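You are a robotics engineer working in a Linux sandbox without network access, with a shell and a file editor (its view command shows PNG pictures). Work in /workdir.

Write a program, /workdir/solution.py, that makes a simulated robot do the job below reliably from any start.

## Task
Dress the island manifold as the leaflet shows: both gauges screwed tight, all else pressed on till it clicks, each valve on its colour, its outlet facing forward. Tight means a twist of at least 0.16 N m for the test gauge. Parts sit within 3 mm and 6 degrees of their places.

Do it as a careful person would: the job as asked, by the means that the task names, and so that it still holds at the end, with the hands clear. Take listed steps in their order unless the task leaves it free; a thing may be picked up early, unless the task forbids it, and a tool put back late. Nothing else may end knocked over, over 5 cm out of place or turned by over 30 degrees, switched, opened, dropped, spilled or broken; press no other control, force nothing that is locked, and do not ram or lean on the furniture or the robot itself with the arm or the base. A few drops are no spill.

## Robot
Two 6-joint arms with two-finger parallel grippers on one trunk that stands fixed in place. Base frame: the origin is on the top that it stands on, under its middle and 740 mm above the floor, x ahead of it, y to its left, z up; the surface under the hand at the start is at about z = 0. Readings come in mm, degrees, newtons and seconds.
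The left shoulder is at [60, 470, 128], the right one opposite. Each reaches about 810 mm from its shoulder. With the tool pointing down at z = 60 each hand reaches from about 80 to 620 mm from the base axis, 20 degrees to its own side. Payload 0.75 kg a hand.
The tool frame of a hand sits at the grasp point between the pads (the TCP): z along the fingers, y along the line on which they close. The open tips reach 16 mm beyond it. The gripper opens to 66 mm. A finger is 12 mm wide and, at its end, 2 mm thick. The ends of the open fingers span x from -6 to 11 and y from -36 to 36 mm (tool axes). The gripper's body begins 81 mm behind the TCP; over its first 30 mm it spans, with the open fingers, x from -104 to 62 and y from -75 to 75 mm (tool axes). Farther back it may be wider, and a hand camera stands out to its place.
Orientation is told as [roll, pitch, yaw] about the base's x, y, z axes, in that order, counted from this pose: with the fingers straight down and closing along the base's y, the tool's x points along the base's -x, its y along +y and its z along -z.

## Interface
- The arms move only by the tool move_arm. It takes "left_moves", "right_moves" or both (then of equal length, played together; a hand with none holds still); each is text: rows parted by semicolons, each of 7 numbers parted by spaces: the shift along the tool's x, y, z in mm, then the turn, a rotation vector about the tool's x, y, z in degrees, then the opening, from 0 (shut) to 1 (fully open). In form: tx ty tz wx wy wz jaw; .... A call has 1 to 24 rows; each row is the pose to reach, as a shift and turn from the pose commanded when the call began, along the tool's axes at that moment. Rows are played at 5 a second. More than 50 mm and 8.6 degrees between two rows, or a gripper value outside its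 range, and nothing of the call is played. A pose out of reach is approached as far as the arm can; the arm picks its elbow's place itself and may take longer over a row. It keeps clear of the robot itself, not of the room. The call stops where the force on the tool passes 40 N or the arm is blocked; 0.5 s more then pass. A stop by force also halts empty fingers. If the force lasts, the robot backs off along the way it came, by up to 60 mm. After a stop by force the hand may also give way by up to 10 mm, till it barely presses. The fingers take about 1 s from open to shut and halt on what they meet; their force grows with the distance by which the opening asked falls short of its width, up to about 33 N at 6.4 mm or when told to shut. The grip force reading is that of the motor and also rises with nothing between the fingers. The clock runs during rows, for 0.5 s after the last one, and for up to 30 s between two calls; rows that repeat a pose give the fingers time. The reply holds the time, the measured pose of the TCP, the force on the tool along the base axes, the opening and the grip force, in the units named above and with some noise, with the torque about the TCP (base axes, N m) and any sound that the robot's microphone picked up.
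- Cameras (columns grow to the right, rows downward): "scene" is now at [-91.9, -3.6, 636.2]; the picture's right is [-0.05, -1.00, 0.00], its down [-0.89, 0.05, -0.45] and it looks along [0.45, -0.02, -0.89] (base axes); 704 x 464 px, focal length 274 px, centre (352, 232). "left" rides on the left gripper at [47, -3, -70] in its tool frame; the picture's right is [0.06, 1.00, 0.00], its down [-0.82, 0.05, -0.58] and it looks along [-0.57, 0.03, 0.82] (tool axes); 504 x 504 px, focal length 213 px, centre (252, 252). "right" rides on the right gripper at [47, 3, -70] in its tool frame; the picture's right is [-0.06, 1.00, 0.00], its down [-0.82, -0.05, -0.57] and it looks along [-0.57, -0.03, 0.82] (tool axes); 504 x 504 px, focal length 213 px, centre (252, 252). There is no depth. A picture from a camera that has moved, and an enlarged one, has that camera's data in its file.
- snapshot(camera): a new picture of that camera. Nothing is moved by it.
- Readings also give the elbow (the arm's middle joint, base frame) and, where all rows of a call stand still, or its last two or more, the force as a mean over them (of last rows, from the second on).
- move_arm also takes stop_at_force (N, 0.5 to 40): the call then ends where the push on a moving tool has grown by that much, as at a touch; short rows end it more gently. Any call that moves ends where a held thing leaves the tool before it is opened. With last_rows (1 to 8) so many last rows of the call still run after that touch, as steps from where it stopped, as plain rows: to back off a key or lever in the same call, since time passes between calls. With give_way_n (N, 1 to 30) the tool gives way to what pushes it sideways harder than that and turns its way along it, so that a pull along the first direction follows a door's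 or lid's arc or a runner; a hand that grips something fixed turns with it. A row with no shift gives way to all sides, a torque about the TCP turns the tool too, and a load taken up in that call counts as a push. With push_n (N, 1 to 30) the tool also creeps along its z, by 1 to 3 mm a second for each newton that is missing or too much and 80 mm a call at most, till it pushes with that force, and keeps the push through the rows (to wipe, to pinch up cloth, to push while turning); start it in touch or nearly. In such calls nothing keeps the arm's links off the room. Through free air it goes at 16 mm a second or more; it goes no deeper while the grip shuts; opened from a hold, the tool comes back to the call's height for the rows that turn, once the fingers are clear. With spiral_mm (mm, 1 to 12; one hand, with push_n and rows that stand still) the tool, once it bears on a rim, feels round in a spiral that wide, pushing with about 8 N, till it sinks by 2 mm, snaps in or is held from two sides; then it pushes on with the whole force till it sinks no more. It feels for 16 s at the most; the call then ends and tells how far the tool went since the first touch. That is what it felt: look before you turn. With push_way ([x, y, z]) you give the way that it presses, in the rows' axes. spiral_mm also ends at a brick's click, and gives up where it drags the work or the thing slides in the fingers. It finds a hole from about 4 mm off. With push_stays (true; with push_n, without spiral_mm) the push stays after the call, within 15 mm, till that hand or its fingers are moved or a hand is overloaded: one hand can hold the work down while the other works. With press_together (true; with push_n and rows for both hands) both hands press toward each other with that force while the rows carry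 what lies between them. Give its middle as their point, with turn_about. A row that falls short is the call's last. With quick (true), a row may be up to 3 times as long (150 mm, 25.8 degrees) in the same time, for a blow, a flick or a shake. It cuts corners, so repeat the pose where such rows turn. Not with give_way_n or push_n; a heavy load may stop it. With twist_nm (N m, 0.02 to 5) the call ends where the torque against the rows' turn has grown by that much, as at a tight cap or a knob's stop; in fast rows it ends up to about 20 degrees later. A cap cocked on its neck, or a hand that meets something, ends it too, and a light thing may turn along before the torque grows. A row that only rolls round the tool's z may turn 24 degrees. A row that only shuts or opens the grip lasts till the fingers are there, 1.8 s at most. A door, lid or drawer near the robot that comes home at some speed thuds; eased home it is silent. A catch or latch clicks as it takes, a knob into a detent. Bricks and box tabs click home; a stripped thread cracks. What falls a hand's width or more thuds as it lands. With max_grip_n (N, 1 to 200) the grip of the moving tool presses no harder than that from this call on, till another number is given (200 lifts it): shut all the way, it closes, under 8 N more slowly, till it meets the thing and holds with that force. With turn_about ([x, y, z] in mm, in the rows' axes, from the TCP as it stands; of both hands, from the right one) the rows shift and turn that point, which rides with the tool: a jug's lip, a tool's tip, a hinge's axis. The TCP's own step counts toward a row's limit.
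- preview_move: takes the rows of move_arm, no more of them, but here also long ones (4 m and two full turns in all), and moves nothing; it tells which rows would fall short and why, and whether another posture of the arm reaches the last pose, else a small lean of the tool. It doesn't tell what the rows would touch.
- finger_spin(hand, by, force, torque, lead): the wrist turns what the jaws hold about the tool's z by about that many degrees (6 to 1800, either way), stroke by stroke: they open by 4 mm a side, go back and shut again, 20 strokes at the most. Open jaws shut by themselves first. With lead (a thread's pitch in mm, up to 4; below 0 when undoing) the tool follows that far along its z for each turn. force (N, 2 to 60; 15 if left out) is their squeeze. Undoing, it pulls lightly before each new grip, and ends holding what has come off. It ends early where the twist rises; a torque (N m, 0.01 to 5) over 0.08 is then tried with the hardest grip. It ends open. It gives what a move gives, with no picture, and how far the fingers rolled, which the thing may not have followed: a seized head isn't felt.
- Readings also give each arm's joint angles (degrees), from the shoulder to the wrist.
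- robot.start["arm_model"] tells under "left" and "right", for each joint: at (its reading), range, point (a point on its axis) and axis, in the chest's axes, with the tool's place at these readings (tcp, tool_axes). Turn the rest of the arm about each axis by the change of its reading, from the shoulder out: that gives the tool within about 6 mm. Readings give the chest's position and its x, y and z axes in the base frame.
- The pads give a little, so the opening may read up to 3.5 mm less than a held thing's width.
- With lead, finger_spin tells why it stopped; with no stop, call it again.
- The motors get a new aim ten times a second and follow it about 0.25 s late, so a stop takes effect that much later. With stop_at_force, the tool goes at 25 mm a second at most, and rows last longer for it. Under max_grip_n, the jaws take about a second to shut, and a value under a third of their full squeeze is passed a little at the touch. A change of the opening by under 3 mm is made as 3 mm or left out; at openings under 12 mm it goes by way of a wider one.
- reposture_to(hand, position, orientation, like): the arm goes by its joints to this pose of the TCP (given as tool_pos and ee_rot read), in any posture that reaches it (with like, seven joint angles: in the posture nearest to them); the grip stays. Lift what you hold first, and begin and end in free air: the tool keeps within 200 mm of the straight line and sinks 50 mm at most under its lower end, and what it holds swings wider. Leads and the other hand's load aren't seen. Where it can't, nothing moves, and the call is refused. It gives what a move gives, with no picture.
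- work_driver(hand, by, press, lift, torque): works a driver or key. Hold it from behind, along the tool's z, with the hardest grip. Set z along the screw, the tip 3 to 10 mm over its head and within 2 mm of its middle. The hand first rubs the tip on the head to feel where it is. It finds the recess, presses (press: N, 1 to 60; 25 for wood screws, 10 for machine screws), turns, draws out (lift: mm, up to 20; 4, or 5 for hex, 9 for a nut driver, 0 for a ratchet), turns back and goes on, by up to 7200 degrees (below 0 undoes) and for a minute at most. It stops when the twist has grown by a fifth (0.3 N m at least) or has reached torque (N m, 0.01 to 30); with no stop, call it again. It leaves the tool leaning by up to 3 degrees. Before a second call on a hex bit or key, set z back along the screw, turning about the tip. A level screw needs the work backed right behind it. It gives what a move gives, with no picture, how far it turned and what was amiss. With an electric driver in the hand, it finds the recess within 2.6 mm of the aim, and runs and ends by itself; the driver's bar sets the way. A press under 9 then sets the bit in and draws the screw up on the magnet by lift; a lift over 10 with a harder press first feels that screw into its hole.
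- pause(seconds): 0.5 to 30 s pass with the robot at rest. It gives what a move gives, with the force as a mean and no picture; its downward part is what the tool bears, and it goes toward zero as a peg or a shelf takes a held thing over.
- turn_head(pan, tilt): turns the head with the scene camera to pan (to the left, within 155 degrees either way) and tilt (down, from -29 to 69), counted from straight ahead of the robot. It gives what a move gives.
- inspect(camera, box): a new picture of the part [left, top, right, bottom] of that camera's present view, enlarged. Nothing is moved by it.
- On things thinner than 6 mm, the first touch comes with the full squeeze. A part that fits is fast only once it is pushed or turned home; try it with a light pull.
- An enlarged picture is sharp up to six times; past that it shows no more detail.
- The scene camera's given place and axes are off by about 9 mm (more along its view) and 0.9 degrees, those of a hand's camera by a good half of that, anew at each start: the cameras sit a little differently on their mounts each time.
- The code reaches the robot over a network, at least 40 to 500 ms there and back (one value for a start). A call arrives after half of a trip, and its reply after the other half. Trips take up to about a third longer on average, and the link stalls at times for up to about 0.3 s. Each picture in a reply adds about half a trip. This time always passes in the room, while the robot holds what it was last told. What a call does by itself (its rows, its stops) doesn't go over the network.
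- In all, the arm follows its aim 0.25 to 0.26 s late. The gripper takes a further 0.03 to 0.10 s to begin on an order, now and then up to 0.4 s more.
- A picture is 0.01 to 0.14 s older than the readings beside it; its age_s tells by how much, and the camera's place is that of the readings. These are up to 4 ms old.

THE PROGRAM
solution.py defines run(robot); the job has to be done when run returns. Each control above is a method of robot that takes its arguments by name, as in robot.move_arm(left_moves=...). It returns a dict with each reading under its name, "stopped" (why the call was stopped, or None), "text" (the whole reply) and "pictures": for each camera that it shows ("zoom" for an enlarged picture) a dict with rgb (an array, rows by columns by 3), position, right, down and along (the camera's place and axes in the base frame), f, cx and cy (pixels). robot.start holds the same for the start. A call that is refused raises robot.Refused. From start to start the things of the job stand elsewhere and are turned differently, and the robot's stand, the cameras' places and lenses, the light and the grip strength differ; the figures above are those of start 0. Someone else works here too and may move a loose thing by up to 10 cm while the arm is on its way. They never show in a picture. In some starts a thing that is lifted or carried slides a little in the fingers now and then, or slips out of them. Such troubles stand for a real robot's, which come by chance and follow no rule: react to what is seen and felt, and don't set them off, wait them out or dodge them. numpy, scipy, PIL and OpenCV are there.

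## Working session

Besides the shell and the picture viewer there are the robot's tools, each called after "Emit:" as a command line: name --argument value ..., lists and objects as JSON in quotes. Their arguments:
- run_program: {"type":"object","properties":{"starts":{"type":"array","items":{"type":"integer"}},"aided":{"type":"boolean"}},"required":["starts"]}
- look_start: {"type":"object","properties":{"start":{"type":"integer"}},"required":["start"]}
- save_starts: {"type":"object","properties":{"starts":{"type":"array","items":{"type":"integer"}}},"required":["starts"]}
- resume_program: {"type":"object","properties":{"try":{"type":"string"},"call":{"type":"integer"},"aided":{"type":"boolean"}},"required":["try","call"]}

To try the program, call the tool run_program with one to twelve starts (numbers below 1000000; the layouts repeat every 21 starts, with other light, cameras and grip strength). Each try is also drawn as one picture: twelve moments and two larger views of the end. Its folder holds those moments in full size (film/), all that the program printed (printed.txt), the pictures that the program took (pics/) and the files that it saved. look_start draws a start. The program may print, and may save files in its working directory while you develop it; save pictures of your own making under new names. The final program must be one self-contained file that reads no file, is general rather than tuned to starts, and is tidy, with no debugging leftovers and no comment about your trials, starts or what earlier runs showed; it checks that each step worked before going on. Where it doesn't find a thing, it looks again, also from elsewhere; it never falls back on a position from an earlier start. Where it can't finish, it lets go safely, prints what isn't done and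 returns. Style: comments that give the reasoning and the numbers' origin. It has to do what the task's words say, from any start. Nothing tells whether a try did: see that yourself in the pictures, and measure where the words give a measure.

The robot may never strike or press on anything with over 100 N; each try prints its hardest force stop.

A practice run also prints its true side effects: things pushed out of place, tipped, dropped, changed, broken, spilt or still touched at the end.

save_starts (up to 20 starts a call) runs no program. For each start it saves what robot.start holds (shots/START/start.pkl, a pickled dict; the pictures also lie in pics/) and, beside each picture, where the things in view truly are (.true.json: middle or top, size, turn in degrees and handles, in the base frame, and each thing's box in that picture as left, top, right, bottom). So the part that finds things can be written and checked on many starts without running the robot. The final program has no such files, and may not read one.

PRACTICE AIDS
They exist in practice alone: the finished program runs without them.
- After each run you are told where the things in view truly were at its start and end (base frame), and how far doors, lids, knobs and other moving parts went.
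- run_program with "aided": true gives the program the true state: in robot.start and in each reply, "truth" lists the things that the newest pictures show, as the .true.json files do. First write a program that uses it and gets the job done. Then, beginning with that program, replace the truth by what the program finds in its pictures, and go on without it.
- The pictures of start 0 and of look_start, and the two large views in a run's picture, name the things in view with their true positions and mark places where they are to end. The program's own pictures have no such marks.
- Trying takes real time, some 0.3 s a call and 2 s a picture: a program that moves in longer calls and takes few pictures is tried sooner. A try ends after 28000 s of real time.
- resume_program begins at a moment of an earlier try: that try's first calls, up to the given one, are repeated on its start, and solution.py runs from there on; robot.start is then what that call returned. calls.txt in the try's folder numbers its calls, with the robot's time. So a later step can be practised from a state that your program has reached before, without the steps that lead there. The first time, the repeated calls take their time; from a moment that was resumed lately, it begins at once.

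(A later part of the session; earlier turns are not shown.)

```bash
cd /workdir/src; cat a_geom.py e_body.py f_arm.py
```

```text
import collections
import contextlib
import functools
import heapq
import itertools

import cv2
import numpy as np
from scipy.optimize import least_squares
from scipy.spatial.transform import Rotation


class Trouble(Exception):
    """A step did not work out; the job makes the arms safe, looks again and tries anew."""


# --------------------------------------------------------------------------------------------------
# Poses: 4 x 4 matrices, or stacks of them. Lengths are in mm, angles in degrees, forces in N.
# --------------------------------------------------------------------------------------------------

X, Y, Z = np.eye(3)
SAME = np.eye(4)
inv, norm = np.linalg.inv, np.linalg.norm


def shift(x=0.0, y=0.0, z=0.0):
    pose = np.zeros(np.broadcast(x, y, z).shape + (4, 4)) + SAME
    pose[..., 0, 3], pose[..., 1, 3], pose[..., 2, 3] = x, y, z
    return pose


def axis_turn(axis, angle):
    i, j = (axis + 1) % 3, (axis + 2) % 3
    pose = np.zeros(np.shape(angle) + (4, 4)) + SAME
    pose[..., i, i] = pose[..., j, j] = np.cos(np.radians(angle))
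    pose[..., j, i] = np.sin(np.radians(angle))
    pose[..., i, j] = -pose[..., j, i]
    return pose


def rot_x(angle):
    return axis_turn(0, angle)


def rot_y(angle):
    return axis_turn(1, angle)


def rot_z(angle):
    return axis_turn(2, angle)


def from_step(step):
    """The pose of a step: a shift and a rotation vector, as in a row of move_arm."""
    step = np.asarray(step, float)
    pose = shift(*step.T[:3])
    pose[..., :3, :3] = Rotation.from_rotvec(step[..., 3:], degrees=True).as_matrix()
    return pose


def to_step(pose):
    return np.concatenate([pose[..., :3, 3], Rotation.from_matrix(pose[..., :3, :3]).as_rotvec(degrees=True)], -1)


def carry(pose, points):
    points = np.asarray(points, float)
    return points @ np.swapaxes(pose[..., :3, :3], -1, -2) + (pose[..., None, :3, 3] if points.ndim > 1 else pose[..., :3, 3])


def unit(vector):
    return vector / np.maximum(norm(vector, axis=-1, keepdims=True), 1e-9)


def angle_between(a, b):
    return np.degrees(np.arccos(np.clip(np.sum(unit(a) * unit(b), -1), -1, 1)))


def bearing(x, y):
    return np.degrees(np.arctan2(y, x))


def wrap(angle):
    return (angle + 180) % 360 - 180


def grid(*ranges):
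    return np.array(list(itertools.product(*ranges)), float)


def span(half, step):
    return np.arange(-round(half / step), round(half / step) + 1) * step


# --------------------------------------------------------------------------------------------------
# The robot's body: kinematics, and the room that it takes up.
# --------------------------------------------------------------------------------------------------

# Six joints with a ball wrist. The link lengths are those of robot.start["arm_model"].
SHOULDERS = {"left": (60, 470, 128), "right": (60, -470, 128)}
UPPER_ARM, FOREARM, HAND = (60, 0, 300), 300, 200
FULL_GAP = 66
PAD = shift(3, 0, 7)        # where the pads hold best, in tool axes: the tips then clear the bench beside a lying valve
# The range that plans may use: inside the joints' own, short of a straight elbow (11) and a straight wrist (0).
JOINT_LOW, JOINT_HIGH = np.array([-150, -70, 30, -110, 14, -168]), np.array([150, 66, 168, 110, 120, 168])


def arm_links(shoulder, joints):
    """The frames of upper arm, forearm and tool."""
    q = np.moveaxis(joints, -1, 0)
    upper = shoulder @ rot_z(q[0]) @ rot_y(q[1])
    fore = upper @ shift(*UPPER_ARM) @ rot_y(q[2] - 90)
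    return upper, fore, fore @ shift(FOREARM) @ rot_x(q[3]) @ rot_y(q[4]) @ rot_x(q[5]) @ rot_y(90) @ shift(z=HAND)


def arm_joints(shoulder, tool):
    """The joint angles for a tool pose, elbow up and wrist bent down. Out of reach, the elbow comes out straight."""
    wrist = inv(shoulder) @ tool @ shift(z=-HAND) @ rot_y(-90)
    x, y, z = np.moveaxis(wrist[..., :3, 3], -1, 0)
    upper, crook, far = norm(UPPER_ARM), bearing(UPPER_ARM[2], UPPER_ARM[0]), norm(wrist[..., :3, 3], axis=-1)
    at_shoulder = np.degrees(np.arccos(np.clip((upper ** 2 + far ** 2 - FOREARM ** 2) / (2 * upper * far), -1, 1)))
    at_elbow = np.degrees(np.arccos(np.clip((upper ** 2 + FOREARM ** 2 - far ** 2) / (2 * upper * FOREARM), -1, 1)))
    swing, lean, bend = bearing(x, y), 90 - crook - at_shoulder - bearing(np.hypot(x, y), z), 180 + crook - at_elbow
    rest = rot_y(90 - lean - bend) @ rot_z(-swing) @ wrist
    return np.stack([swing, lean, bend, bearing(-rest[..., 2, 0], rest[..., 1, 0]), angle_between(rest[..., :3, 0], X),
                     bearing(rest[..., 0, 2], rest[..., 0, 1])], -1)


def joint_room(joints):
    """How far the nearest joint is inside its range; below 0 outside of it."""
    room = np.minimum(joints - JOINT_LOW, JOINT_HIGH - joints)
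    # Rolled inward, the second camera would meet the forearm 20 degrees before the wrist's stop.
    fold = JOINT_HIGH[4] - joints[..., 4] + 20 * np.minimum(np.cos(np.radians(joints[..., 5])), 0)
    return np.minimum(room.min(-1), fold)


def check_reach(joints):
    if joint_room(joints).min() < -5:
        raise Trouble("a pose is out of reach")


# The gripper in tool axes, measured from pictures. A finger: z, x from, x to, thickness.
FINGER = np.array([(-56, -28, 28, 26), (-12, -8, 17, 12), (16, -1, 7, 2)])
# Its boxes, each x, y and z from and to: rail, hand camera, motor, second camera, its arm, wrist.
GRIPPER_BOXES = [((-36, 38), (-76, 76), (-97, -74)), ((38, 62), (-12, 12), (-92, -68)),
                 ((-44, 14), (-30, 30), (-135, -97)), ((-112, -60), (-26, 26), (-135, -96)),
                 ((-60, -40), (-15, 15), (-135, -115)), ((-30, 30), (-30, 30), (-235, -135))]


def finger_shape(side):
    shape = Shape(10)
    for (z0, *back), (z1, *front) in zip(FINGER, FINGER[1:]):
        low, high = (rectangle((x0, x1), sorted((0, side * thick))) for x0, x1, thick in (back, front))
        shape.prism(SAME, low, z0, z1, OTHER, high)
    return shape.box(SAME, (-26, 26), sorted((0, side * 33)), (-76, -56), OTHER).done()         # its slide


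def boxes_shape(*boxes):
    shape = Shape(20)
    for box in boxes:
        shape.box(SAME, *box, OTHER)
    return shape.done()


FINGER_SHAPES = {side: finger_shape(side) for side in (-1, 1)}
LINK_BOXES = ([((-32, 32), (-50, 50), (0, 330)), ((0, 90), (-50, 50), (270, 330))], [((0, 330), (-45, 45), (-35, 35))], GRIPPER_BOXES)
LINK_SHAPES = [boxes_shape(*boxes) for boxes in LINK_BOXES]
# What stands still on the bench: each arm's plate, turret and motor box, and the camera's mast on its foot.
MAST = shift(z=60) @ rot_y(-15)
STAND_SOLIDS = [Solid(shift(z=-100), 0, 100, 2000), Solid(SAME, 0, 65, 47), Solid(SAME, 65, 140, 38), Solid(MAST, 0, 600, 20)] + [
    solid for x, y, _ in SHOULDERS.values() for solid in (
        Solid(shift(x, y), 0, 22, 104), Solid(shift(x, y), 0, 175, 68), box_solid(shift(x, y), (-200, 0), (-55, 55), (0, 70)))]
# The robot lets no hand come closer to its own turret than this; found by driving the fingers toward it.
KEEP_OUT = [Solid(shift(x, y), 0, top, radius) for x, y, _ in SHOULDERS.values() for top, radius in ((90, 116), (165, 72))]
STAND = Shape(20).turned(SAME, (48, 0), OTHER, (48, 65), OTHER, (38, 65), OTHER, (38, 140)).turned(MAST, (18, 0), OTHER, (18, 480))
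for x, y, _ in SHOULDERS.values():
    STAND.turned(shift(x, y), (104, 0), OTHER, (104, 22), OTHER, (68, 22), OTHER, (68, 175), OTHER, (0, 175))
STAND.done()


def box_balls(box, pitch):
    """Balls (x, y, z, radius) that fill a box out to its edges."""
    radius = min(high - low for low, high in box) / 2
    middles = grid(*[np.linspace(low + radius, high - radius, int(np.ceil((high - low - 2 * radius) / pitch)) + 1)
                     for low, high in box])
    return np.c_[middles, np.full(len(middles), 1.3 * radius)]


# The arm's links and the gripper's body keep 3 mm more distance than the fingers, whose place is known best.
SPARE = [0, 0, 0, 3]
FOREARM_BALLS = np.array([(x, 0, 0, 42) for x in range(0, 301, 60)]) + SPARE
GRIPPER_BALLS = np.concatenate([box_balls(box, 30) for box in GRIPPER_BOXES]) + SPARE
FINGER_POINTS = np.array([(x, y, z, 0) for z in (16, 11, 5, -3, -12, -23, -34, -45, -56, -66)
                          for x in np.linspace(*(np.interp(z, FINGER[:, 0], FINGER[:, i]) for i in (1, 2)), 3)
                          for y in (0, np.interp(z, FINGER[:, 0], FINGER[:, 3]) + 7 * (z < -50))])


def gripper_balls(gap):
    """In tool axes, for one opening or for each of many."""
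    finger = FINGER_POINTS + np.multiply.outer(gap, [(0, 0.5, 0, 0)])
    return np.concatenate([finger, finger * (1, -1, 1, 1), np.broadcast_to(GRIPPER_BALLS, np.shape(gap) + GRIPPER_BALLS.shape)], -2)


def carry_balls(pose, balls):
    middles = carry(pose, balls[..., :3])
    return np.concatenate([middles, np.broadcast_to(balls[..., 3:], middles.shape[:-1] + (1,))], -1)


def finger_things(tool, gap):
    return [(shape, tool @ shift(y=side * gap / 2)) for side, shape in FINGER_SHAPES.items()]


def gripper_solids(tool, gap):
    """The gripper as an obstacle to the other hand; each finger is a stair of boxes."""
    solids = [box_solid(tool, *box) for box in GRIPPER_BOXES]
    for back, front in itertools.pairwise((-76, -40, -26, -12, 2, 16)):
        x0, x1, thick = (np.interp(back, FINGER[:, 0], FINGER[:, i]) for i in (1, 2, 3))
        solids += [box_solid(tool, (x0, x1), side * (gap / 2 + np.array([0, thick])), (back, front)) for side in (-1, 1)]
    return solids
# --------------------------------------------------------------------------------------------------
# An arm. It is steered in true poses: its readings and commands are off by the joints' offsets, which
# are measured on the manifold, and its commands also have to make up for sag and friction.
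# --------------------------------------------------------------------------------------------------

# All four are measured from the difference between commanded and read joint angles.
SAG_PER_M = np.array([0, 1.6, 1.8, 6, 2, 0])                # degrees per metre of the hand's lever
ELBOW_SAG_PER_M = 1.8                                       # the same, for the elbow's lever about the shoulder
FRICTION = np.array([0.1, 0.55, 0.47, 0.1, 0.25, 0.15])     # degrees by which a moving joint trails
STIFFNESS = np.array([5, 6.5, 6.5, 1.5, 1.35, 1])           # N m per degree
ROW_MM, ROW_DEGREES, ROWS = 45, 8, 24                       # just inside the limits of move_arm
# Shares of a last approach, row by row. A joint that arrives fast ends anywhere within its friction; one that creeps in
# ends at the same edge of it each time.
CREEP = np.array([0, 0.5, 0.75, 0.87, 0.93, 0.97, 1, 1])


def levers(shoulder, joints, link, point):
    """The shift of a link's point for each joint's turn, in metres per radian."""
    nudged = joints[..., None, :] + 0.01 * np.r_[np.zeros((1, 6)), np.eye(6)]
    places = (arm_links(shoulder, nudged)[link] @ shift(*point))[..., :3, 3]
    return (places[..., 1:, :] - places[..., :1, :]) / np.radians(10)


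def row_text(steps, jaw):
    return ";".join(" ".join(f"{value:.3f}" for value in (*step, jaw)) for step in steps)


class Arm:
    def __init__(self, robot, name):
        self.robot, self.name, self.shoulder = robot, name, shift(*SHOULDERS[name])
        self.side = np.sign(SHOULDERS[name][1])
        self.offsets, self.trim, self.way, self.jaw, self.clicks = np.zeros(6), np.zeros(6), np.ones(6), 1.0, 0
        self.note(robot.start)
        # Rows count from the robot's last command, so that is kept here too; age is how many calls ago it was last sure.
        self.command, self.age = self.read, np.inf
        self.mount = self.given_mount = inv(self.read) @ camera_pose(robot.start["pictures"][name])
        self.sums = 0.01 * np.eye(6, 7)                     # for learn_camera; 0.01 is (0.2 mm of noise / 2 mm to expect) squared

    def note(self, reply):
        roll, pitch, yaw = reply[f"{self.name}_ee_rot"]
        self.read = shift(*reply[f"{self.name}_tool_pos"]) @ rot_z(yaw) @ rot_y(pitch) @ rot_x(roll) @ rot_y(180)
        self.gap, self.force, self.stopped = reply[f"{self.name}_finger_gap"], reply[f"{self.name}_force"], reply.get("stopped")
        self.clicks += any(line.startswith("heard") and "snap" in line for line in reply.get("text", "").splitlines())

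    def joints_at(self, tool):
        return arm_joints(self.shoulder, tool)

    def tool_at(self, joints):
        return arm_links(self.shoulder, joints)[2]

    @property
    def joints(self):
        return self.joints_at(self.read) + self.offsets

    @property
    def tool(self):
        return self.tool_at(self.joints)

    def learn_camera(self, picture):
        """A camera's given place is off the tool's fresh reading by two fixed steps: one in the tool's axes, one in the base's."""
        terms = np.c_[self.read[:3, :3], np.eye(3)]
        self.sums += terms.T @ np.c_[terms, (camera_pose(picture) - self.read @ self.given_mount)[:3, 3]]

    def read_joints(self, picture):
        """What the joints read when the picture was taken: an arm may have crept on since its last move."""
        in_tool, in_base = np.linalg.solve(self.sums[:, :6], self.sums[:, 6]).reshape(2, 3)
        return self.joints_at(shift(*-in_base) @ camera_pose(picture) @ inv(shift(*in_tool) @ self.given_mount))

    def aim(self, joints):
        """The joint angles to command so that the arm comes to the given ones."""
        sag = (SAG_PER_M * levers(self.shoulder, joints, 2, (0, 0, -100))[..., 2]
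               + ELBOW_SAG_PER_M * levers(self.shoulder, joints, 0, UPPER_ARM)[..., 2])
        return joints - self.offsets + sag + self.trim

    def send(self, poses, **options):
        """Play commanded poses as rows. False if the robot stopped them."""
        for first in range(0, len(poses), ROWS):
            rows = poses[first:first + ROWS]
            reply = self.robot.move_arm(**{f"{self.name}_moves": row_text(to_step(inv(self.command) @ rows), self.jaw)}, **options)
            self.note(reply)
            self.command, self.age = rows[-1], self.age + 1
            if self.stopped or "out of reach" in reply["text"]:
                self.command, self.age = self.tool_at(self.aim(self.joints)), np.inf
                self.stopped = self.stopped or "out of reach"
                return False
        return True

    def insist(self, went):
        if not went:
            raise Trouble(f"the {self.name} arm was stopped: {self.stopped}")

    def sync(self):
        """The robot's command is known only roughly after a stop, and drifts over many calls: set it anew, in free air."""
        if self.age > 20:
            goal = self.tool_at(self.aim(self.joints))
            angles = Rotation.from_matrix((goal @ rot_y(180))[:3, :3]).as_euler("xyz", degrees=True)
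            swing, lean, bend, twist, pitch, roll = self.joints_at(goal).tolist()
            like = [-self.side * swing, lean, 0, bend, -self.side * twist, pitch, -self.side * roll]
            with contextlib.suppress(self.robot.Refused):
                self.note(self.robot.reposture_to(hand=self.name, position=goal[:3, 3].tolist(), orientation=angles.tolist(), like=like))
                self.command, self.age = goal, 0

    def rows_along(self, aims, step):
        """Rows that lead from the present command through the aims, straight in joint angles."""
        corners = np.r_[[self.joints_at(self.command)], aims]
        fine = np.concatenate([corners[:1]] + [np.linspace(a, b, 13)[1:] for a, b in zip(corners, corners[1:])])
        poses = self.tool_at(fine)
        hops = to_step(inv(poses[:-1]) @ poses[1:])
        effort = np.r_[0, np.cumsum(np.maximum(norm(hops[:, :3], axis=1) / step, norm(hops[:, 3:], axis=1) / ROW_DEGREES) + 1e-6)]
        stops = np.linspace(0, effort[-1], int(effort[-1]) + 2)[1:]
        return self.tool_at(np.stack([np.interp(stops, effort, angles) for angles in fine.T], -1))

    def follow(self, path, step=ROW_MM, way=None):
        """Go through true joint angles. Each joint is aimed ahead by its friction, in its last direction or in way."""
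        path = np.atleast_2d(path)
        check_reach(path)
        if way is None:
            way = np.clip(np.diff(np.r_[[self.joints], path], axis=0) / FRICTION, -1, 1)
        rows = self.rows_along(self.aim(path) + FRICTION * way, step)
        return self.send(np.r_[rows, rows[-1:]])

    def line(self, goal):
        """Joint angles along the straight line to a true pose."""
        step = to_step(inv(self.tool) @ goal)
        count = int(max(norm(step[:3]) / 20, norm(step[3:]) / 5)) + 1
        return self.joints_at(self.tool @ from_step(np.arange(1, count + 1)[:, None] / count * step))

    def slide(self, goal, step=15):
        """Go straight toward a true pose, as far as the arm reaches that way."""
        path = self.line(goal)
        path = path[np.minimum.accumulate(joint_room(path)) > -5]
        if len(path):
            self.insist(self.follow(path, step))

    def creep_to(self, joints):
        """A joint sticks within its friction, so all are backed off and come in anew from the same side."""
        check_reach(joints)
        back, there = self.aim(joints) + np.array([-(FRICTION + 0.25), FRICTION]) * self.way
        self.insist(self.send(np.r_[self.rows_along([back], 20), self.tool_at(back + CREEP[:, None] * (there - back))]))

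    def settle(self, goal, direction, tolerance, point=SAME):
        """Bring the tool's point to its place at goal, ready to go on in direction without a sideways lurch."""
        joints, behind = self.joints_at(np.array([goal, shift(*(-6 * direction)) @ goal]))
        self.way = np.where(np.abs(joints - behind) > 0.05, np.sign(joints - behind), self.way)
        if not self.trim.any():                             # the first miss is the largest: have it where it touches nothing
            self.creep_to(behind)
            self.trim = np.clip(behind - self.joints, -2.5, 2.5)
        for count in range(4):
            if count:                                       # a part of each miss is chance, so only a part is made up for
                self.trim = np.clip(self.trim + 0.6 * (joints - self.joints), -2.5, 2.5)
            self.creep_to(joints)
            miss = ((self.tool - goal) @ point)[:3, 3]
            trace("settle", count=count, miss=miss, tolerance=tolerance, trim=self.trim, turn=to_step(inv(goal) @ self.tool)[3:])
            if norm(np.cross(miss, direction)) < tolerance and abs(miss @ direction) < 2:
                break

    def advance(self, goal, step, push=0.0):
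        """Go on from a settled pose. To push down, each joint is aimed ahead by as much as that force bends it."""
        joints = self.joints_at(goal)
        check_reach(joints)
        bend = levers(self.shoulder, joints, 2, PAD[:3, 3]) @ (-push * Z) / STIFFNESS
        rows = self.rows_along([self.aim(joints) + FRICTION * self.way + bend], step)
        return self.send(np.r_[rows, rows[-1:]])

    def roll(self, angle, step, sink=0.0, **options):
        """Roll the wrist alone, and go along the tool's z by sink. Returns how far it rolled, and whether a twist stopped it."""
        count = int(np.ceil(abs(angle) / step))
        shares, command, before = np.arange(1, count + 1) / count, self.command, self.joints[5]
        went = self.send(command @ shift(z=sink * shares) @ rot_z(angle * shares), **options)
        rolled = self.joints[5] - before
        if not went and "torque" in self.stopped:
            # A stop makes the measured pose the command, which would let the hand sag: give it back what held it up.
            self.command = self.read
            self.send(np.array([command @ shift(z=sink * rolled / angle) @ rot_z(rolled)] * 2))
            return rolled, True
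        self.insist(went)
        return rolled, False

    def set_jaw(self, gap, **options):
        self.jaw = float(np.clip(gap / FULL_GAP, 0, 1))
        self.send(np.array([self.command] * 2), **options)
```

```bash
cd /workdir/src; cat g_world.py h_measure.py
```

```text
# --------------------------------------------------------------------------------------------------
# The world: what is known to be where, pictures of it, and ways through it.
# --------------------------------------------------------------------------------------------------

TRAVEL_ROOM = 16                                            # mm kept from everything on the way
CARRY_MM = 20                                               # a row's length with a part in hand: one that slips isn't flung
MM_PER_DEGREE = np.array([10, 10, 8, 3.5, 3.5, 2])          # the most that a joint's turn moves the hand
CHANCE = np.random.default_rng(0)


def shortest_way(nodes, free):
    """The nodes that lead from the first to the second, by an A* search that tests a stretch only when its turn comes."""
    length = norm((nodes[:, None] - nodes) * MM_PER_DEGREE, axis=2)
    ways, reached = [(0, 0, [0])], set()
    while ways:
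        _, gone, way = heapq.heappop(ways)
        if way[-1] not in reached and free(*nodes[way[-2:]]):
            if way[-1] == 1:
                return way[1:]
            reached.add(way[-1])
            for node, more in enumerate(gone + length[way[-1]] + 40):       # the halt at a corner is worth 40 mm
                heapq.heappush(ways, (more + length[node, 1], more, way + [node]))
    return None


def pointing_down(x, y, z, yaw=0.0):
    """A tool pose with the fingers straight down; at yaw 0 its camera looks along the base's x."""
    return shift(x, y, z) @ rot_z(yaw) @ rot_y(180)


class Part:
    """A loose or fitted part. While a hand holds it, grip is its pose in that hand's tool frame."""

    def __init__(self, kind, pose):
        self.kind, self.pose = kind, pose
        self.seat = self.hand = self.grip = self.width = None
        self.home = False                                   # on its seat and clicked or tight
        self.mended = 0                                     # how often it was worked on again there
        self.cleared = False                                # known to stay in reach while the manifold is dressed
        self.failed = []                                    # arms and tool poses with which work on it went wrong

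    @property
    def place(self):
        return (self.pose @ self.kind.middle)[:3, 3]

    def shunned(self, arm, tools):
        """A cost for the tool poses that are like one that failed, so that a new plan prefers another way."""
        misses = [to_step(inv(tool) @ tools).reshape(-1, 2, 3) for hand, tool in self.failed if hand is arm]
        return sum(40 * np.all(norm(miss, axis=2) < 25, 1) for miss in misses)


class World:
    def __init__(self, robot):
        self.robot = robot
        self.arms = [Arm(robot, name) for name in SHOULDERS]
        self.manifold = self.leaflet = self.block = None
        self.parts, self.wood, self.scene_fix = [], {}, SAME
        self.lost = []                                      # places from which parts have gone that are not looked for yet
        self.phantoms = []                                  # kinds and places of sightings that a close look didn't bear out

    def other(self, arm):
        return self.arms[arm is self.arms[0]]

    def load(self, arm):
        return next((part for part in self.parts if part.hand is arm), None)

    @property
    def loose(self):
        return [part for part in self.parts if not part.hand and not part.seat]

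    def on_seat(self, seat):
        return next((part for part in self.parts if part.seat is seat), None)

    def lose(self, part):
        self.parts.remove(part)
        self.lost.append((part.hand.tool[:3, 3] if part.hand else part.place) * (1, 1, 0))

    def things(self, *without):
        """Shapes and poses of all that is known to stand on the bench."""
        fixed = zip((MANIFOLD, LEAFLET, BLOCK), (self.manifold, self.leaflet, self.block))
        loose = [(part.kind.shape, part.pose) for part in self.parts if not part.hand and part not in without]
        return [thing for thing in fixed if thing[1] is not None] + loose

    def solids(self, *without):
        fixed = zip((MANIFOLD_SOLIDS, LEAFLET_SOLIDS, [BLOCK_SOLID]), (self.manifold, self.leaflet, self.block))
        loose = [(part.kind.solids, part.pose) for part in self.parts if not part.hand and part not in without]
        return STAND_SOLIDS + [solid.moved(pose) for solids, pose in [*fixed, *loose] if pose is not None for solid in solids]

    def arm_solids(self, arm):
        upper, fore, tool = arm_links(arm.shoulder, arm.joints)
        solids = [box_solid(link, *box) for link, boxes in zip((upper, fore), LINK_BOXES) for box in boxes]
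        load = self.load(arm)
        return solids + gripper_solids(tool, arm.gap) + ([solid.moved(tool @ load.grip) for solid in load.kind.solids] if load else [])

    # Pictures

    def screens(self, looking=None):
        things = [(STAND, SAME)]
        for arm in self.arms:
            if arm is not looking:
                links = arm_links(arm.shoulder, arm.joints)
                things += [*zip(LINK_SHAPES, links), *finger_things(links[2], arm.gap)]
        return things

    def view(self, camera, picture, pose, screens):
        if camera not in self.wood:
            # The bench top is each camera's grey card: it fills most of the first picture.
            plain = View(picture, pose, np.ones(3))
            pixels = plain.project(grid(range(120, 560, 10), range(-560, 570, 10), [0]))
            column, row = pixels[plain.holds(pixels)].astype(int).T
            self.wood[camera] = np.median(picture["rgb"][row, column], 0)
        return View(picture, pose, self.wood[camera], screens)

    def look(self, arm, learn=False):
        """The view from a hand; its joints and tool are those at the moment of the picture."""
        picture = self.robot.snapshot(camera=arm.name)["pictures"][arm.name]
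        if learn:
            arm.learn_camera(picture)
        read = arm.read_joints(picture)
        tool = arm.tool_at(read + arm.offsets)
        view = self.view(arm.name, picture, tool @ arm.mount, self.screens(arm) + finger_things(tool, arm.gap))
        view.arm, view.read, view.tool = arm, read, tool
        return view

    def look_scene(self, point=None, half=(0, 0)):
        """The view from the head, whole or enlarged to so many mm to each side of a point and above and below it."""
        if point is None:
            picture = self.robot.snapshot(camera="scene")["pictures"]["scene"]
        else:
            whole = self.overview
            reach = np.minimum(np.multiply(half, whole.per_mm(point)), whole.size / 2 - 1)
            middle = np.clip(whole.project(point), reach, whole.size - reach)
            box = np.r_[middle - reach, middle + reach].astype(int).tolist()
            picture = self.robot.inspect(camera="scene", box=box)["pictures"]["zoom"]
        view = self.view("scene", picture, self.scene_fix @ camera_pose(picture), self.screens())
        if point is None:
            self.overview = view
        return view

    # Ways

    def room(self, arm, joints, solids, gap, extra=np.zeros((0, 4))):
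        """The clearance of forearm and hand, with extra balls in the tool frame, at each set of joint angles."""
        _, fore, tool = arm_links(arm.shoulder, joints)
        hand = gripper_balls(np.broadcast_to(gap, len(joints)))
        room = clearance(np.concatenate([carry_balls(fore, FOREARM_BALLS), carry_balls(tool, hand), carry_balls(tool, extra)], 1), solids)
        # The robot goes by its readings, not by true poses, to keep a hand off its own turret.
        near = norm(tool[:, :2, 3] - arm.shoulder[:2, 3], axis=1) < 230
        room[near] = np.minimum(room[near], clearance(carry_balls(arm.tool_at(joints[near] - arm.offsets), hand[near]), KEEP_OUT))
        return room

    def way_room(self, arm):
        """A function that gives the arm's clearance from everything, with its load, at each set of joint angles."""
        load, solids = self.load(arm), self.solids() + self.arm_solids(self.other(arm))
        gap, extra = (arm.gap, carry_balls(load.grip, load.kind.balls)) if load else (arm.jaw * FULL_GAP, np.zeros((0, 4)))
        return lambda joints: self.room(arm, joints, solids, gap, extra)

    def route(self, arm, goal):
        """The corners of the shortest free way to goal that is straight in joint angles between them; None if there is none."""
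        room, ends = self.way_room(arm), np.array([arm.joints, goal])
        end_room, end_places = room(ends), arm.tool_at(ends)[:, :3, 3]

        def free(*stretch):
            joints = np.linspace(stretch[0], stretch[-1], int(norm((stretch[-1] - stretch[0]) * MM_PER_DEGREE) / 15) + 2)
            away = norm(arm.tool_at(joints)[:, None, :3, 3] - end_places, axis=2)
            # An end may be closer to things than the way should be; then the room has to grow from there.
            return np.all(room(joints) >= np.minimum(TRAVEL_ROOM, np.min(end_room - 2 + 0.15 * away, 1)))

        # Corners: the ends lifted, and points between them with the arm leant back, which lifts the hand and draws it in.
        lifted = arm.joints_at(shift(z=[[40], [90], [150]]) @ arm.tool_at(ends)).reshape(-1, 6)
        leant = [ends[0] + share * (goal - ends[0]) + (0, -lean, fold * lean, 0, (1 - fold) * lean / 2, 0)
                 for share in (0, 0.5, 1) for lean in (8, 18, 32) for fold in (0, 0.9)]
        # Out of a nook, chance corners round the ends may find a way where those don't.
        strewn = (ends + CHANCE.normal(size=(80, 2, 6)) * np.linspace(15, 100, 80)[:, None, None] / MM_PER_DEGREE).reshape(-1, 6)
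        for corners in (np.r_[lifted, leant, [self.parking(arm)]], np.r_[lifted, leant, [self.parking(arm)], strewn]):
            nodes = np.r_[ends, corners[(joint_room(corners) > -5) & (room(corners) > min(TRAVEL_ROOM, end_room.min()))]]
            if way := shortest_way(nodes, free):
                return nodes[way]
        return None

    def travel(self, arm, goal):
        """Take the arm to these joint angles. Only one works at a time: the other is parked, unless it holds something."""
        check_reach(goal)
        other = self.other(arm)
        if not self.load(other) and not self.parked(arm, goal):
            with contextlib.suppress(Trouble):              # this arm may be in the way of that
                self.park(other)
        corners = self.route(arm, goal)
        if corners is None:
            raise Trouble(f"the {arm.name} arm finds no free way")
        arm.trim = np.zeros(6)
        arm.sync()
        for corner in corners:                              # a call each: the arm trails its rows and would cut the corners
            arm.insist(arm.follow(corner, CARRY_MM if self.load(arm) else ROW_MM))

    def back_off(self, arm):
        """If the hand is close to things, draw it up or back along its fingers, whichever is the freer way out."""
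        room = self.way_room(arm)
        now = room(arm.joints[None])[0]
        paths = [arm.line(goal) for goal in (shift(z=30) @ arm.tool, arm.tool @ shift(z=-30))[:1 if self.load(arm) else 2]]
        paths = [path for path in paths if joint_room(path).min() > -5 and room(path).min() > now - 2]
        if now < TRAVEL_ROOM and paths:
            arm.insist(arm.follow(max(paths, key=lambda path: room(path).sum()), 15))

    def parking(self, arm):
        """Beside the bench's working area and above all on it, out of the head's sight of it."""
        return arm.joints_at(pointing_down(270, 500 * arm.side, 280))

    def parked(self, arm, joints=None):
        return np.abs((arm.joints if joints is None else joints) - self.parking(arm)).max() < 8

    def park(self, arm):
        if not self.parked(arm):
            self.travel(arm, self.parking(arm))
# --------------------------------------------------------------------------------------------------
# Measuring the manifold, and by it the errors of the arms and the cameras.
# --------------------------------------------------------------------------------------------------


def search_bench(view, points, materials, signs, around, reach, turn, step):
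    """The pose within reach mm and turn degrees of around at which the points have their materials (sign -1: have not)."""
    shifts = grid(span(reach, step), span(reach, step), [0])[:, None]
    best = []
    for yaw in span(turn, step / 3):
        votes = np.sum(signs * evidence(view, carry(around @ rot_z(yaw), points) + shifts, materials)[0], 1)
        best.append((votes.max(), shift(*shifts[votes.argmax(), 0]) @ around @ rot_z(yaw)))
    return max(best, key=lambda found: found[0])[1]


def search_turn(view, pose, turn):
    """The manifold's rough pose in the view of a camera that may be turned by up to so many degrees."""
    points, materials, _ = skin(MANIFOLD, carry(inv(pose), view.eye), 70)
    turns = view.pose @ from_step(grid([0], [0], [0], *[span(turn, 1.75)] * 3)) @ inv(view.pose)
    return turns[evidence(view, carry(turns @ pose, points), materials)[0].sum(1).argmax()] @ pose


def fit_manifold(world, view, pose, reaches, sigma=(15, 15, 15, 5, 5, 5)):
    """The manifold's pose as this view has it."""
    fitted = [(part.kind.shape, inv(world.manifold) @ part.pose) for part in world.parts if part.seat]
    load = [(part.kind.shape, part.hand.tool @ part.grip) for part in world.parts if part.hand]
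    return fit_edges([(MANIFOLD, SAME)], pose, [view], placed(fitted, pose) + load, pose @ shift(z=50), sigma, reaches)


def find_manifold(world):
    """Roughly, from the head: its place is known to a centimetre only."""
    whole = world.look_scene()
    pose = shift(330)                                       # the middle of where both arms reach
    for reach, turn, step in ((200, 30, 10), (12, 4, 3)):
        points, materials, _ = skin(MANIFOLD, carry(inv(pose), whole.eye), 50)
        pose = search_bench(whole, points, materials, 1, pose, reach, turn, step)
    close = world.look_scene(carry(pose, (0, 0, 40)), (250, 140))
    fit = fit_edges([(MANIFOLD, SAME)], pose, [close], [], pose, (15, 15, 8, 1, 1, 4), (8, 4, 2, 1.5))
    if fit.share < 0.4:
        raise Trouble("the manifold is not in sight")
    return close, fit.pose


def find_leaflet(world):
    whole = world.look_scene()
    others = [(MANIFOLD, world.manifold)]
    whole.cover(others + whole.screens)
    # White things stand behind it too, so its outline counts: white just inside of its sides and foot, none outside.
    rim = np.r_[grid((-235, -220, -200, -185, 185, 200, 220, 235), range(15, 240, 25)), grid(range(-180, 181, 20), (-25, -10, 10, 25))]
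    inside = (np.abs(rim[:, 0]) < 210) & (rim[:, 1] > 0)
    points = carry(LEAFLET_SHEET, np.c_[0 * rim[:, 0], rim])
    pose = search_bench(whole, points, WHITE, np.where(inside, 1, -1), world.manifold @ shift(220), 150, 24, 10)
    return fit_edges([(LEAFLET, SAME)], pose, [whole], others, pose, (20, 20, 0.1, 0.1, 0.1, 8), (20, 10, 6, 4)).pose


def flat(pose):
    return shift(*pose[:2, 3]) @ rot_z(bearing(*pose[:2, 0]))


def looking_at(arm, target, distance, yaw, tilt=0.0, roll=0.0):
    """Tool poses whose camera has target in the middle of its picture; at yaw 0 it looks away from the shoulder."""
    x, y, z = np.moveaxis(np.asarray(target, float), -1, 0)
    outward = bearing(x - arm.shoulder[0, 3], y - arm.shoulder[1, 3])
    return (shift(x, y, z) @ rot_z(outward + yaw) @ rot_y(-tilt) @ rot_x(roll) @ rot_y(180)
            @ shift(*np.moveaxis(-np.multiply.outer(distance, arm.mount[:3, 2]) - arm.mount[:3, 3], -1, 0)))


def stations(world, arm, count):
    """Joint angles from which the hand sees the manifold, spread as widely as can be over all joints."""
    x, y, distance, yaw, tilt, roll = grid((-40, 60), (-20, 60, 140), (230, 290), range(-150, 151, 30), (-24, -8, 10), (-18, 0, 18)).T
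    target = carry(world.manifold, np.c_[x, y * arm.side, 50 + 0 * x])
    tools = looking_at(arm, target, distance, yaw, tilt, roll)
    joints = arm.joints_at(tools)
    # The arm is not measured yet and may be 25 mm from where it reads.
    joints = joints[(joint_room(joints) > 6) & (tools[:, 2, 3] > 160) & (tools[:, 2, 2] < -0.85)]
    joints = joints[world.room(arm, joints, world.solids(), FULL_GAP) >= 30]
    spread = joints / joints.std(0)
    chosen = [norm(spread - spread.mean(0), axis=1).argmin()]
    while len(chosen) < count:
        chosen.append(norm(spread[:, None] - spread[chosen], axis=2).min(1).argmax())
    return sorted(joints[chosen], key=lambda station: station[5])


def adjust(world, sightings):
    """Solve for the manifold's place, the joints' offsets and the cameras' mounts; returns each sighting's misfit."""
    # What to expect of them, from the robot's description: the manifold, then joints and mount of each arm.
    sigma = np.r_[30, 30, 5, [1.5, 1.5, 1.5, 3, 3, 3, 6, 6, 10, 0.5, 0.5, 0.5] * 2]
    first = world.manifold

    def misfits(values):
        world.manifold = first @ shift(*values[:2]) @ rot_z(values[2])
        for arm, own in zip(world.arms, values[3:].reshape(2, 12)):
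            arm.offsets, arm.mount = own[:6], arm.given_mount @ from_step(own[6:])
        poses = [inv(world.manifold) @ view.arm.tool_at(view.read + view.arm.offsets) @ view.arm.mount @ seen for view, seen in sightings]
        # Flexing that offsets can't express leaves about 0.7 mm and 0.25 degrees.
        return to_step(shift(z=-50) @ np.array(poses) @ shift(z=50)) / (0.7, 0.7, 0.7, 0.25, 0.25, 0.25)

    solved = least_squares(lambda scaled: np.r_[misfits(scaled * sigma).ravel(), scaled], np.zeros(27), loss="soft_l1", f_scale=2)
    return np.sqrt(np.mean(misfits(solved.x * sigma) ** 2, 1))


def register(world, view, seen):
    """Correct a view's pose, given where it has the manifold."""
    fix = world.manifold @ inv(seen)
    view.pose = fix @ view.pose
    view.screens = [(shape, pose if shape is STAND else fix @ pose) for shape, pose in view.screens]


def calibrate(world):
    """Returns the hands' views, which also show what lies close to the manifold."""
    close, seen = find_manifold(world)
    world.manifold = flat(seen)
    world.leaflet = find_leaflet(world)
    sightings = []
    for arm in world.arms:
        good = 0
        for station in stations(world, arm, 7):
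            world.travel(arm, station)
            view = world.look(arm, learn=True)
            fit = fit_manifold(world, view, search_turn(view, world.manifold, 7), (12, 6, 3, 1.5))
            if fit.share > 0.45 and fit.count > 150:
                sightings.append((view, inv(view.pose) @ fit.pose))
                adjust(world, sightings)
                good += 1
        world.park(arm)
        if good < 4:
            raise Trouble(f"the {arm.name} hand doesn't see the manifold well")
    world.scene_fix = world.manifold @ inv(seen) @ world.scene_fix
    world.leaflet = find_leaflet(world)
    for view, seen in sightings:
        register(world, view, view.pose @ seen)
    return [view for view, _ in sightings]
```

```bash
cd /workdir/src; cat i_find.py
```

```text
# --------------------------------------------------------------------------------------------------
# Finding the loose parts.
# --------------------------------------------------------------------------------------------------


def upright(pose):
    return pose[2, 2] > 0.97


def on_end(pose):
    return abs(pose[2, 2]) > 0.97


def level(pose):
    """A round part's pose, spun about its axis so that its y is level: then some of its grasps close level too."""
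    return pose if on_end(pose) else pose @ rot_z(bearing(*pose[2, :2]) + 180)


def in_block(kind, pose):
    return kind in (RED_PIPE, BLUE_PIPE) and upright(pose)


def on_bench(place):
    """On the bench that the arms stand on, whose far edge and ends are measured from pictures."""
    return -120 < place[0] < 650 and abs(place[1]) < 620


def part_skin(kind, pose, view):
    points, materials, area = skin_in_view(kind.shape, pose, view)
    free = points[:, 2] > (BLOCK_TOP if in_block(kind, pose) else -np.inf)
    return points[free], materials[free], area


def support(kind, pose, view, reach=0.0, step=1.0):
    """Slide the part over the bench by up to reach. At the best place: the mm2 that speak for it, those in sight, the pose."""
    points, materials, area = part_skin(kind, pose, view)
    shifts = grid(span(reach, step), span(reach, step), [0])
    votes, shows = evidence(view, points + shifts[:, None], materials)
    best = np.argmax(votes.sum(1) - 0.05 * norm(shifts, axis=1))
    return votes[best].sum() * area, shows[best].sum() * area, shift(*shifts[best]) @ pose


def patches(view, material):
    """The middle pixels of patches of that material which no known thing accounts for."""
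    covered = cv2.dilate(np.isfinite(view.depth).astype(np.uint8), np.ones((2, 2))).repeat(4, 0).repeat(4, 1)
    mask = (LIKELIEST[view.bins] == material) & (EVIDENCE[material, view.bins] > 0.5) & (covered[:view.size[1], :view.size[0]] == 0)
    _, _, stats, middles = cv2.connectedComponentsWithStats(cv2.morphologyEx(mask.astype(np.uint8), cv2.MORPH_OPEN, np.ones((2, 2))))
    places = view.on_level(middles, 20)
    # The smallest mark is a valve's band seen end on, the largest a gauge's dial.
    return [middle for middle, place, area in zip(middles[1:], places[1:], stats[1:, 4])
            if on_bench(place) and area > 12 and 50 < area / view.per_mm(place) ** 2 < 3500]


def most_support(tries):
    return max(tries, key=lambda found: found[0])


def turned_rests(kind, rest, place, yaws):
    """The poses in which a part rests that way with its middle over place. A round part on end looks the same at any yaw."""
    yaws = yaws if kind.outlet or not on_end(rest) else [0]
    return shift(*place[:2]) @ rot_z(yaws) @ shift(*-(rest @ kind.middle)[:2, 3]) @ rest


def explain(kind, view, pixel, material, rests):
    """The pose, among the ways to rest, in which the part has that material at the pixel and suits the picture best."""
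    tries = []
    for rest in rests:
        for pose in turned_rests(kind, rest, view.on_level(pixel[None], (rest @ kind.middle)[2, 3])[0], range(0, 360, 20)):
            points, materials, _ = part_skin(kind, pose, view)
            if np.any(materials == material):
                mark = points[materials == material].mean(0)
                tries.append(support(kind, shift(*(view.on_level(pixel[None], mark[2])[0] - mark)) @ pose, view, 10, 5))
    if not tries:
        return None
    pose = most_support(tries)[2]
    middle = shift(*(pose @ kind.middle)[:2, 3])
    return most_support([support(kind, middle @ rot_z(yaw) @ inv(middle) @ pose, view, 4, 2) for yaw in (0, -7, 7, -14, 14)])


def rested(kind, pose):
    """The pose set right onto the bench, if it is nearly so: the bench is known better than a picture tells height and lean."""
    middle = pose @ kind.middle
    for rest in kind.rests:
        own = middle if kind.outlet or on_end(rest) else level(middle)
        miss = own @ inv(rest @ kind.middle)
        if angle_between(miss[:3, 2], Z) < 10 and abs(middle[2, 3] - (rest @ kind.middle)[2, 3]) < 7:
            turned = rot_z(bearing(*miss[:2, 0])) @ rest
            return shift(*(middle - turned @ kind.middle)[:2, 3]) @ turned
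    return pose


def fit_kind(kind, pose, views, *how):
    """fit_edges for one part. No picture tells how a round part is spun about its axis."""
    return fit_edges([(kind.shape, SAME)], pose, views, *how, spin=bool(kind.outlet))


def fit_resting(kind, pose, views, others, reaches):
    """Fit a part that rests on something: free to slide and turn, but hardly to rise or lean."""
    frame = shift(*(pose @ kind.middle)[:3, 3])
    if in_block(kind, pose):
        others = others + [(BLOCK, shift(*pose[:2, 3]) @ shift(y=PIPE_PITCH / 2))]
    fit = fit_kind(kind, pose, views, others, frame, (8, 8, 1, 1, 1, 12), reaches)
    fit.pose = rested(kind, fit.pose)
    return fit


def fit_any_rest(kind, pose, views, others, reaches):
    """Colours find a part, but may mistake how it rests there: a valve's outlet to the left for one to the right, say.

    So every way that they allow is fitted, and the edges decide; the given pose gives way only to a clearly better one."""
    place, yaws = (pose @ kind.middle)[:3, 3], bearing(*pose[:2, 2]) + np.arange(0, 360, 20)
    tries = [most_support([support(kind, way, views[0], 6, 2) for way in turned_rests(kind, rest, place, yaws)]) for rest in kind.rests]
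    least = max(0.7 * support(kind, pose, views[0])[0], 0)
    fits = [fit_resting(kind, start, views, others, reaches) for start in [pose] + [way for speaks, _, way in tries if speaks > least]]
    return max(fits, key=lambda fit: fit.count * fit.share * (1.2 if fit is fits[0] else 1))


class Candidate:
    """A part that one view suggests, weighed in all views."""

    def __init__(self, kind, pose, views):
        self.kind, self.pose = kind, pose
        self.weigh(views)

    def weigh(self, views):
        place = (self.pose @ self.kind.middle)[:3, 3]
        views = [view for view in views if view.holds(view.project(place), -20)]
        speaks, shows = np.array([support(self.kind, self.pose, view, 3, 3)[:2] for view in views] + [(0, 1)]).T
        sharpness = np.array([min(view.per_mm(place), 1.5) for view in views] + [1])
        self.views = [views[i] for i in np.argsort(-speaks[:-1] * sharpness[:-1])[:3] if speaks[i] > 0]
        self.share = np.sum(speaks * sharpness) / np.sum(shows * sharpness)
        self.area = speaks.max()


def missing(world):
    counts = {kind: sum(seat.kind is kind for seat in SEATS) - sum(part.kind is kind for part in world.parts) for kind in KINDS}
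    return [kind for kind, count in counts.items() if count > 0]


def place_block(world):
    """The block is of the bench's colour, so it is placed by the two pipes in it."""
    feet = [part.pose[:3, 3] for part in world.parts if in_block(part.kind, part.pose) and not part.seat and not part.hand]
    if len(feet) == 2:
        world.block = shift(*np.mean(feet, 0)[:2]) @ rot_z(bearing(*(feet[0] - feet[1])[:2]) + 90)


def find_block(world, view):
    """Without both pipes, only its dark holes and a shade of colour tell the block, which may have been pushed."""
    others = [thing for thing in world.things() if thing[0] is not BLOCK]
    view.cover(others + view.screens, 60)
    top = grid(span(28, 4), span(58, 4), [BLOCK_TOP])
    hole, beside = np.hypot(top[:, 0], np.abs(top[:, 1]) - PIPE_PITCH / 2) < 9, BLOCK_SOLID.distance(top) > 0
    pose = world.block
    for reach, turn, step in ((110, 90, 9), (9, 9, 3)):
        pose = search_bench(view, top, np.where(hole, BLACK, BOARD), np.select([hole, beside], [2, -1], 1), pose, reach, turn, step)
    old, new = (fit_edges([(BLOCK, SAME)], start, [view], others, start, (6, 6, 0.1, 0.1, 0.1, 6), (6, 3, 2)) for start in (world.block, pose))
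    trace("block", old=(old.share, old.count), new=(new.share, new.count), pose=new.pose, before=world.block)
    if new.count > max(1.5 * old.count, 24):
        world.block = flat(new.pose)


def core(kind):
    """Points on a part's axis, well inside of it, as balls."""
    return grid([0], [0], np.linspace(8, kind.length - 8, 5), [0])


def plausible(world, kind, pose):
    """Whether a part can be there: inside of nothing else, not behind the leaflet, and not where it was twice sought in vain."""
    place = (pose @ kind.middle)[:3, 3]
    behind, aside, _ = carry(inv(world.leaflet), place)
    return ((in_block(kind, pose) or clearance(carry_balls(pose[None], core(kind)), world.solids())[0] > 2)
            and not (behind > 0 and abs(aside) < 215)
            and sum(other is kind and norm(place - there) < 25 for other, there in world.phantoms) < 2)


def detect(world, views, unusual=False):
    """Add those of the missing parts that the views show."""
    for view in views:
        view.uncover()
        view.cover(world.things(*world.parts) + view.screens)
        view.cover([(part.kind.shape, part.pose) for part in world.parts], 30)
    # A cap looks much like a piece of a valve, so the first round only takes what accounts for more than a cap can.
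    for least, view in itertools.product((600, 150), views):
        candidates, wanted = [], missing(world)
        for material in {mark for kind in wanted for mark in kind.marks}:
            for pixel, kind in itertools.product(patches(view, material), wanted):
                found = material in kind.marks and explain(kind, view, pixel, material, kind.rests[:None if unusual else kind.usual])
                if found and found[0] > max(least, 0.3 * found[1]):
                    candidates.append(Candidate(kind, found[2], views))
        # The part that accounts for most goes first, and hides its pixels from the smaller ones that might be a piece of it.
        for candidate in sorted(candidates, key=lambda candidate: -candidate.area * candidate.share):
            candidate.weigh(views)
            if candidate.kind in missing(world) and candidate.share > 0.35 and candidate.area * candidate.share > least:
                fit = fit_any_rest(candidate.kind, candidate.pose, candidate.views, world.things(), (5, 3, 2))
                if fit.share > 0.35 and fit.count > 25 and plausible(world, candidate.kind, fit.pose):
                    world.parts.append(Part(candidate.kind, fit.pose))
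                    place_block(world)
                    for other in views:
                        other.cover([(candidate.kind.shape, fit.pose)], 30)


def scene_tiles(world):
    """The bench as the head sees it, enlarged about three times."""
    return [world.look_scene(np.array([x, y, 0.0]), (250, 180)) for x in (130, 450) for y in (400, 0, -400)]


def lookout(world, arm, target, yaws=range(-150, 151, 30), distance=240):
    """The nearest free joint angles from which the hand looks steeply down on target; None if there are none."""
    yaw, tilt = grid(yaws, (-30, -15, 0, 15)).T
    tools = looking_at(arm, target, distance, yaw, tilt)
    joints = arm.joints_at(tools)
    free = (joint_room(joints) > 3) & (world.room(arm, joints, world.solids(), FULL_GAP) > TRAVEL_ROOM + 4)
    cost = np.abs(tilt + 30) + 0.2 * np.abs(joints[:, 5] - arm.joints[5])
    return joints[free][cost[free].argmin()] if free.any() else None


def fit_tumbled(world, kind, spot, views):
    """Fit a part that passes through spot at any slant: the colours suggest a dozen poses, and the edges decide."""
    def ranked(poses):
        votes = [sum(evidence(view, points, materials)[0].sum() * area for view in views
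                     for points, materials, area in [skin_in_view(kind.shape, pose, view)]) for pose in poses]
        return poses[np.argsort(votes)[::-1]]

    for view in views:
        view.uncover()
        view.cover(world.things() + view.screens)
    yaw, tilt, spin, share = grid(range(0, 360, 30), range(0, 181, 30), range(0, 360 if kind.outlet else 1, 60), (0.15, 0.5, 0.85)).T
    poses = ranked(shift(*spot) @ rot_z(yaw) @ rot_y(tilt) @ rot_z(spin) @ shift(z=-share * kind.length))
    nudges, fits = np.r_[np.zeros((1, 6)), np.eye(6), -np.eye(6)] * (1, 1, 1, 2, 2, 4), []
    while len(poses) and len(fits) < 12:
        pose = poses[0]
        poses = poses[(angle_between(poses[:, :3, 2], pose[:3, 2]) > 40) | (bool(kind.outlet) & (poses[:, :3, 0] @ pose[:3, 0] < 0))]
        for size in np.repeat((5, 2.5), 5):
            pose = ranked(pose @ kind.middle @ from_step(size * nudges) @ inv(kind.middle))[0]
        fits.append(fit_kind(kind, pose, views, world.things(), pose @ kind.middle, (4, 4, 4, 10, 10, 15), (5, 3, 2, 1.5)))
    return max(fits, key=lambda fit: fit.count * fit.share)


def stray_spots(world, kind, views):
    """Up to three places in the open where several views have one of the part's colours."""
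    points = grid(range(-20, 640, 7), range(-620, 621, 7), range(10, 110, 7))
    votes = np.max([sum(evidence(view, points, mark)[0] for view in views) for mark in kind.marks], 0)
    points = points[np.argsort(-votes)[:min(np.sum(votes > 1.5), 3000)]]
    points, spots = points[clearance(np.c_[points, 0 * points[:, 0]][:, None], world.solids()) > 4], []
    while len(points) and len(spots) < 3:
        spots.append(points[0])
        points = points[norm(points - points[0], axis=1) > 40]
    return spots


def look_round(world, spot):
    """Close views of a place from all sides that a hand gets to, and one from the head."""
    views = []
    for arm in sorted(world.arms, key=lambda arm: -arm.side * spot[1]):
        for yaw in (-135, -45, 45, 135):
            if len(views) < 4 and (station := lookout(world, arm, spot, (yaw - 15, yaw, yaw + 15), 190)) is not None:
                world.travel(arm, station)
                views.append(world.look(arm))
        world.park(arm)
    return views + [world.look_scene(spot, (120, 90))]


def detect_strays(world, views):
    """A part that fell may lie on the manifold's board, across its tubes or against something else."""
    for view in views:
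        view.uncover()
        view.cover(world.things() + view.screens, 200, BOARD)       # the colours of known things are no sign of it
    for kind in missing(world):
        for spot in stray_spots(world, kind, views):
            if kind in missing(world):
                close = look_round(world, spot)
                fit = fit_tumbled(world, kind, spot, close)
                colours = Candidate(kind, fit.pose, close).share
                trace("stray", kind=kind.name, spot=spot, share=fit.share, count=fit.count, colour=colours, pose=fit.pose, views=len(close))
                if fit.share > 0.4 and fit.count > 50 and colours > 0.35 and plausible(world, kind, fit.pose):
                    world.parts.append(Part(kind, rested(kind, fit.pose)))


def survey(world, views=(), near=()):
    """Look for the missing parts: from the head, then with the hands wherever the head's sight is blocked.

    Parts that were lost near some places may have fallen, and then rest in unusual ways."""
    for arm in world.arms:
        world.park(arm)
        arm.jaw = 1.0                                       # shut fingers would fill much of the hand's picture
    if world.block is not None and sum(in_block(part.kind, part.pose) for part in world.loose) < 2:
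        find_block(world, world.look_scene(world.block[:3, 3], (250, 180)))
    views = scene_tiles(world) + list(views)
    detect(world, views, bool(near))
    round_manifold = carry(world.manifold, [(130, 120, 0), (130, -120, 0), (0, 270, 0), (0, -270, 0), (0, 70, 0), (0, -70, 0)])
    beside = [(x, side * y, 0) for x, y in ((500, 330), (300, 520), (20, 150)) for side in (1, -1)]
    for target in np.array([*near, *round_manifold, *beside]):
        arm = world.arms[int(target[1] < 0)]
        if missing(world) and (station := lookout(world, arm, target)) is not None:
            world.travel(arm, station)
            views.insert(0, world.look(arm))
            detect(world, views[:1], bool(near))
    if missing(world):
        detect(world, views, True)
    if missing(world):
        detect_strays(world, views)


def look_again(world):
    """Find the parts that have gone from their places: first from where the hands are, then all over the bench."""
    near, world.lost = world.lost, []
    views = [world.look(arm) for arm in world.arms if not world.parked(arm)]
    detect(world, views, True)
    if missing(world):
        survey(world, views, near)
```

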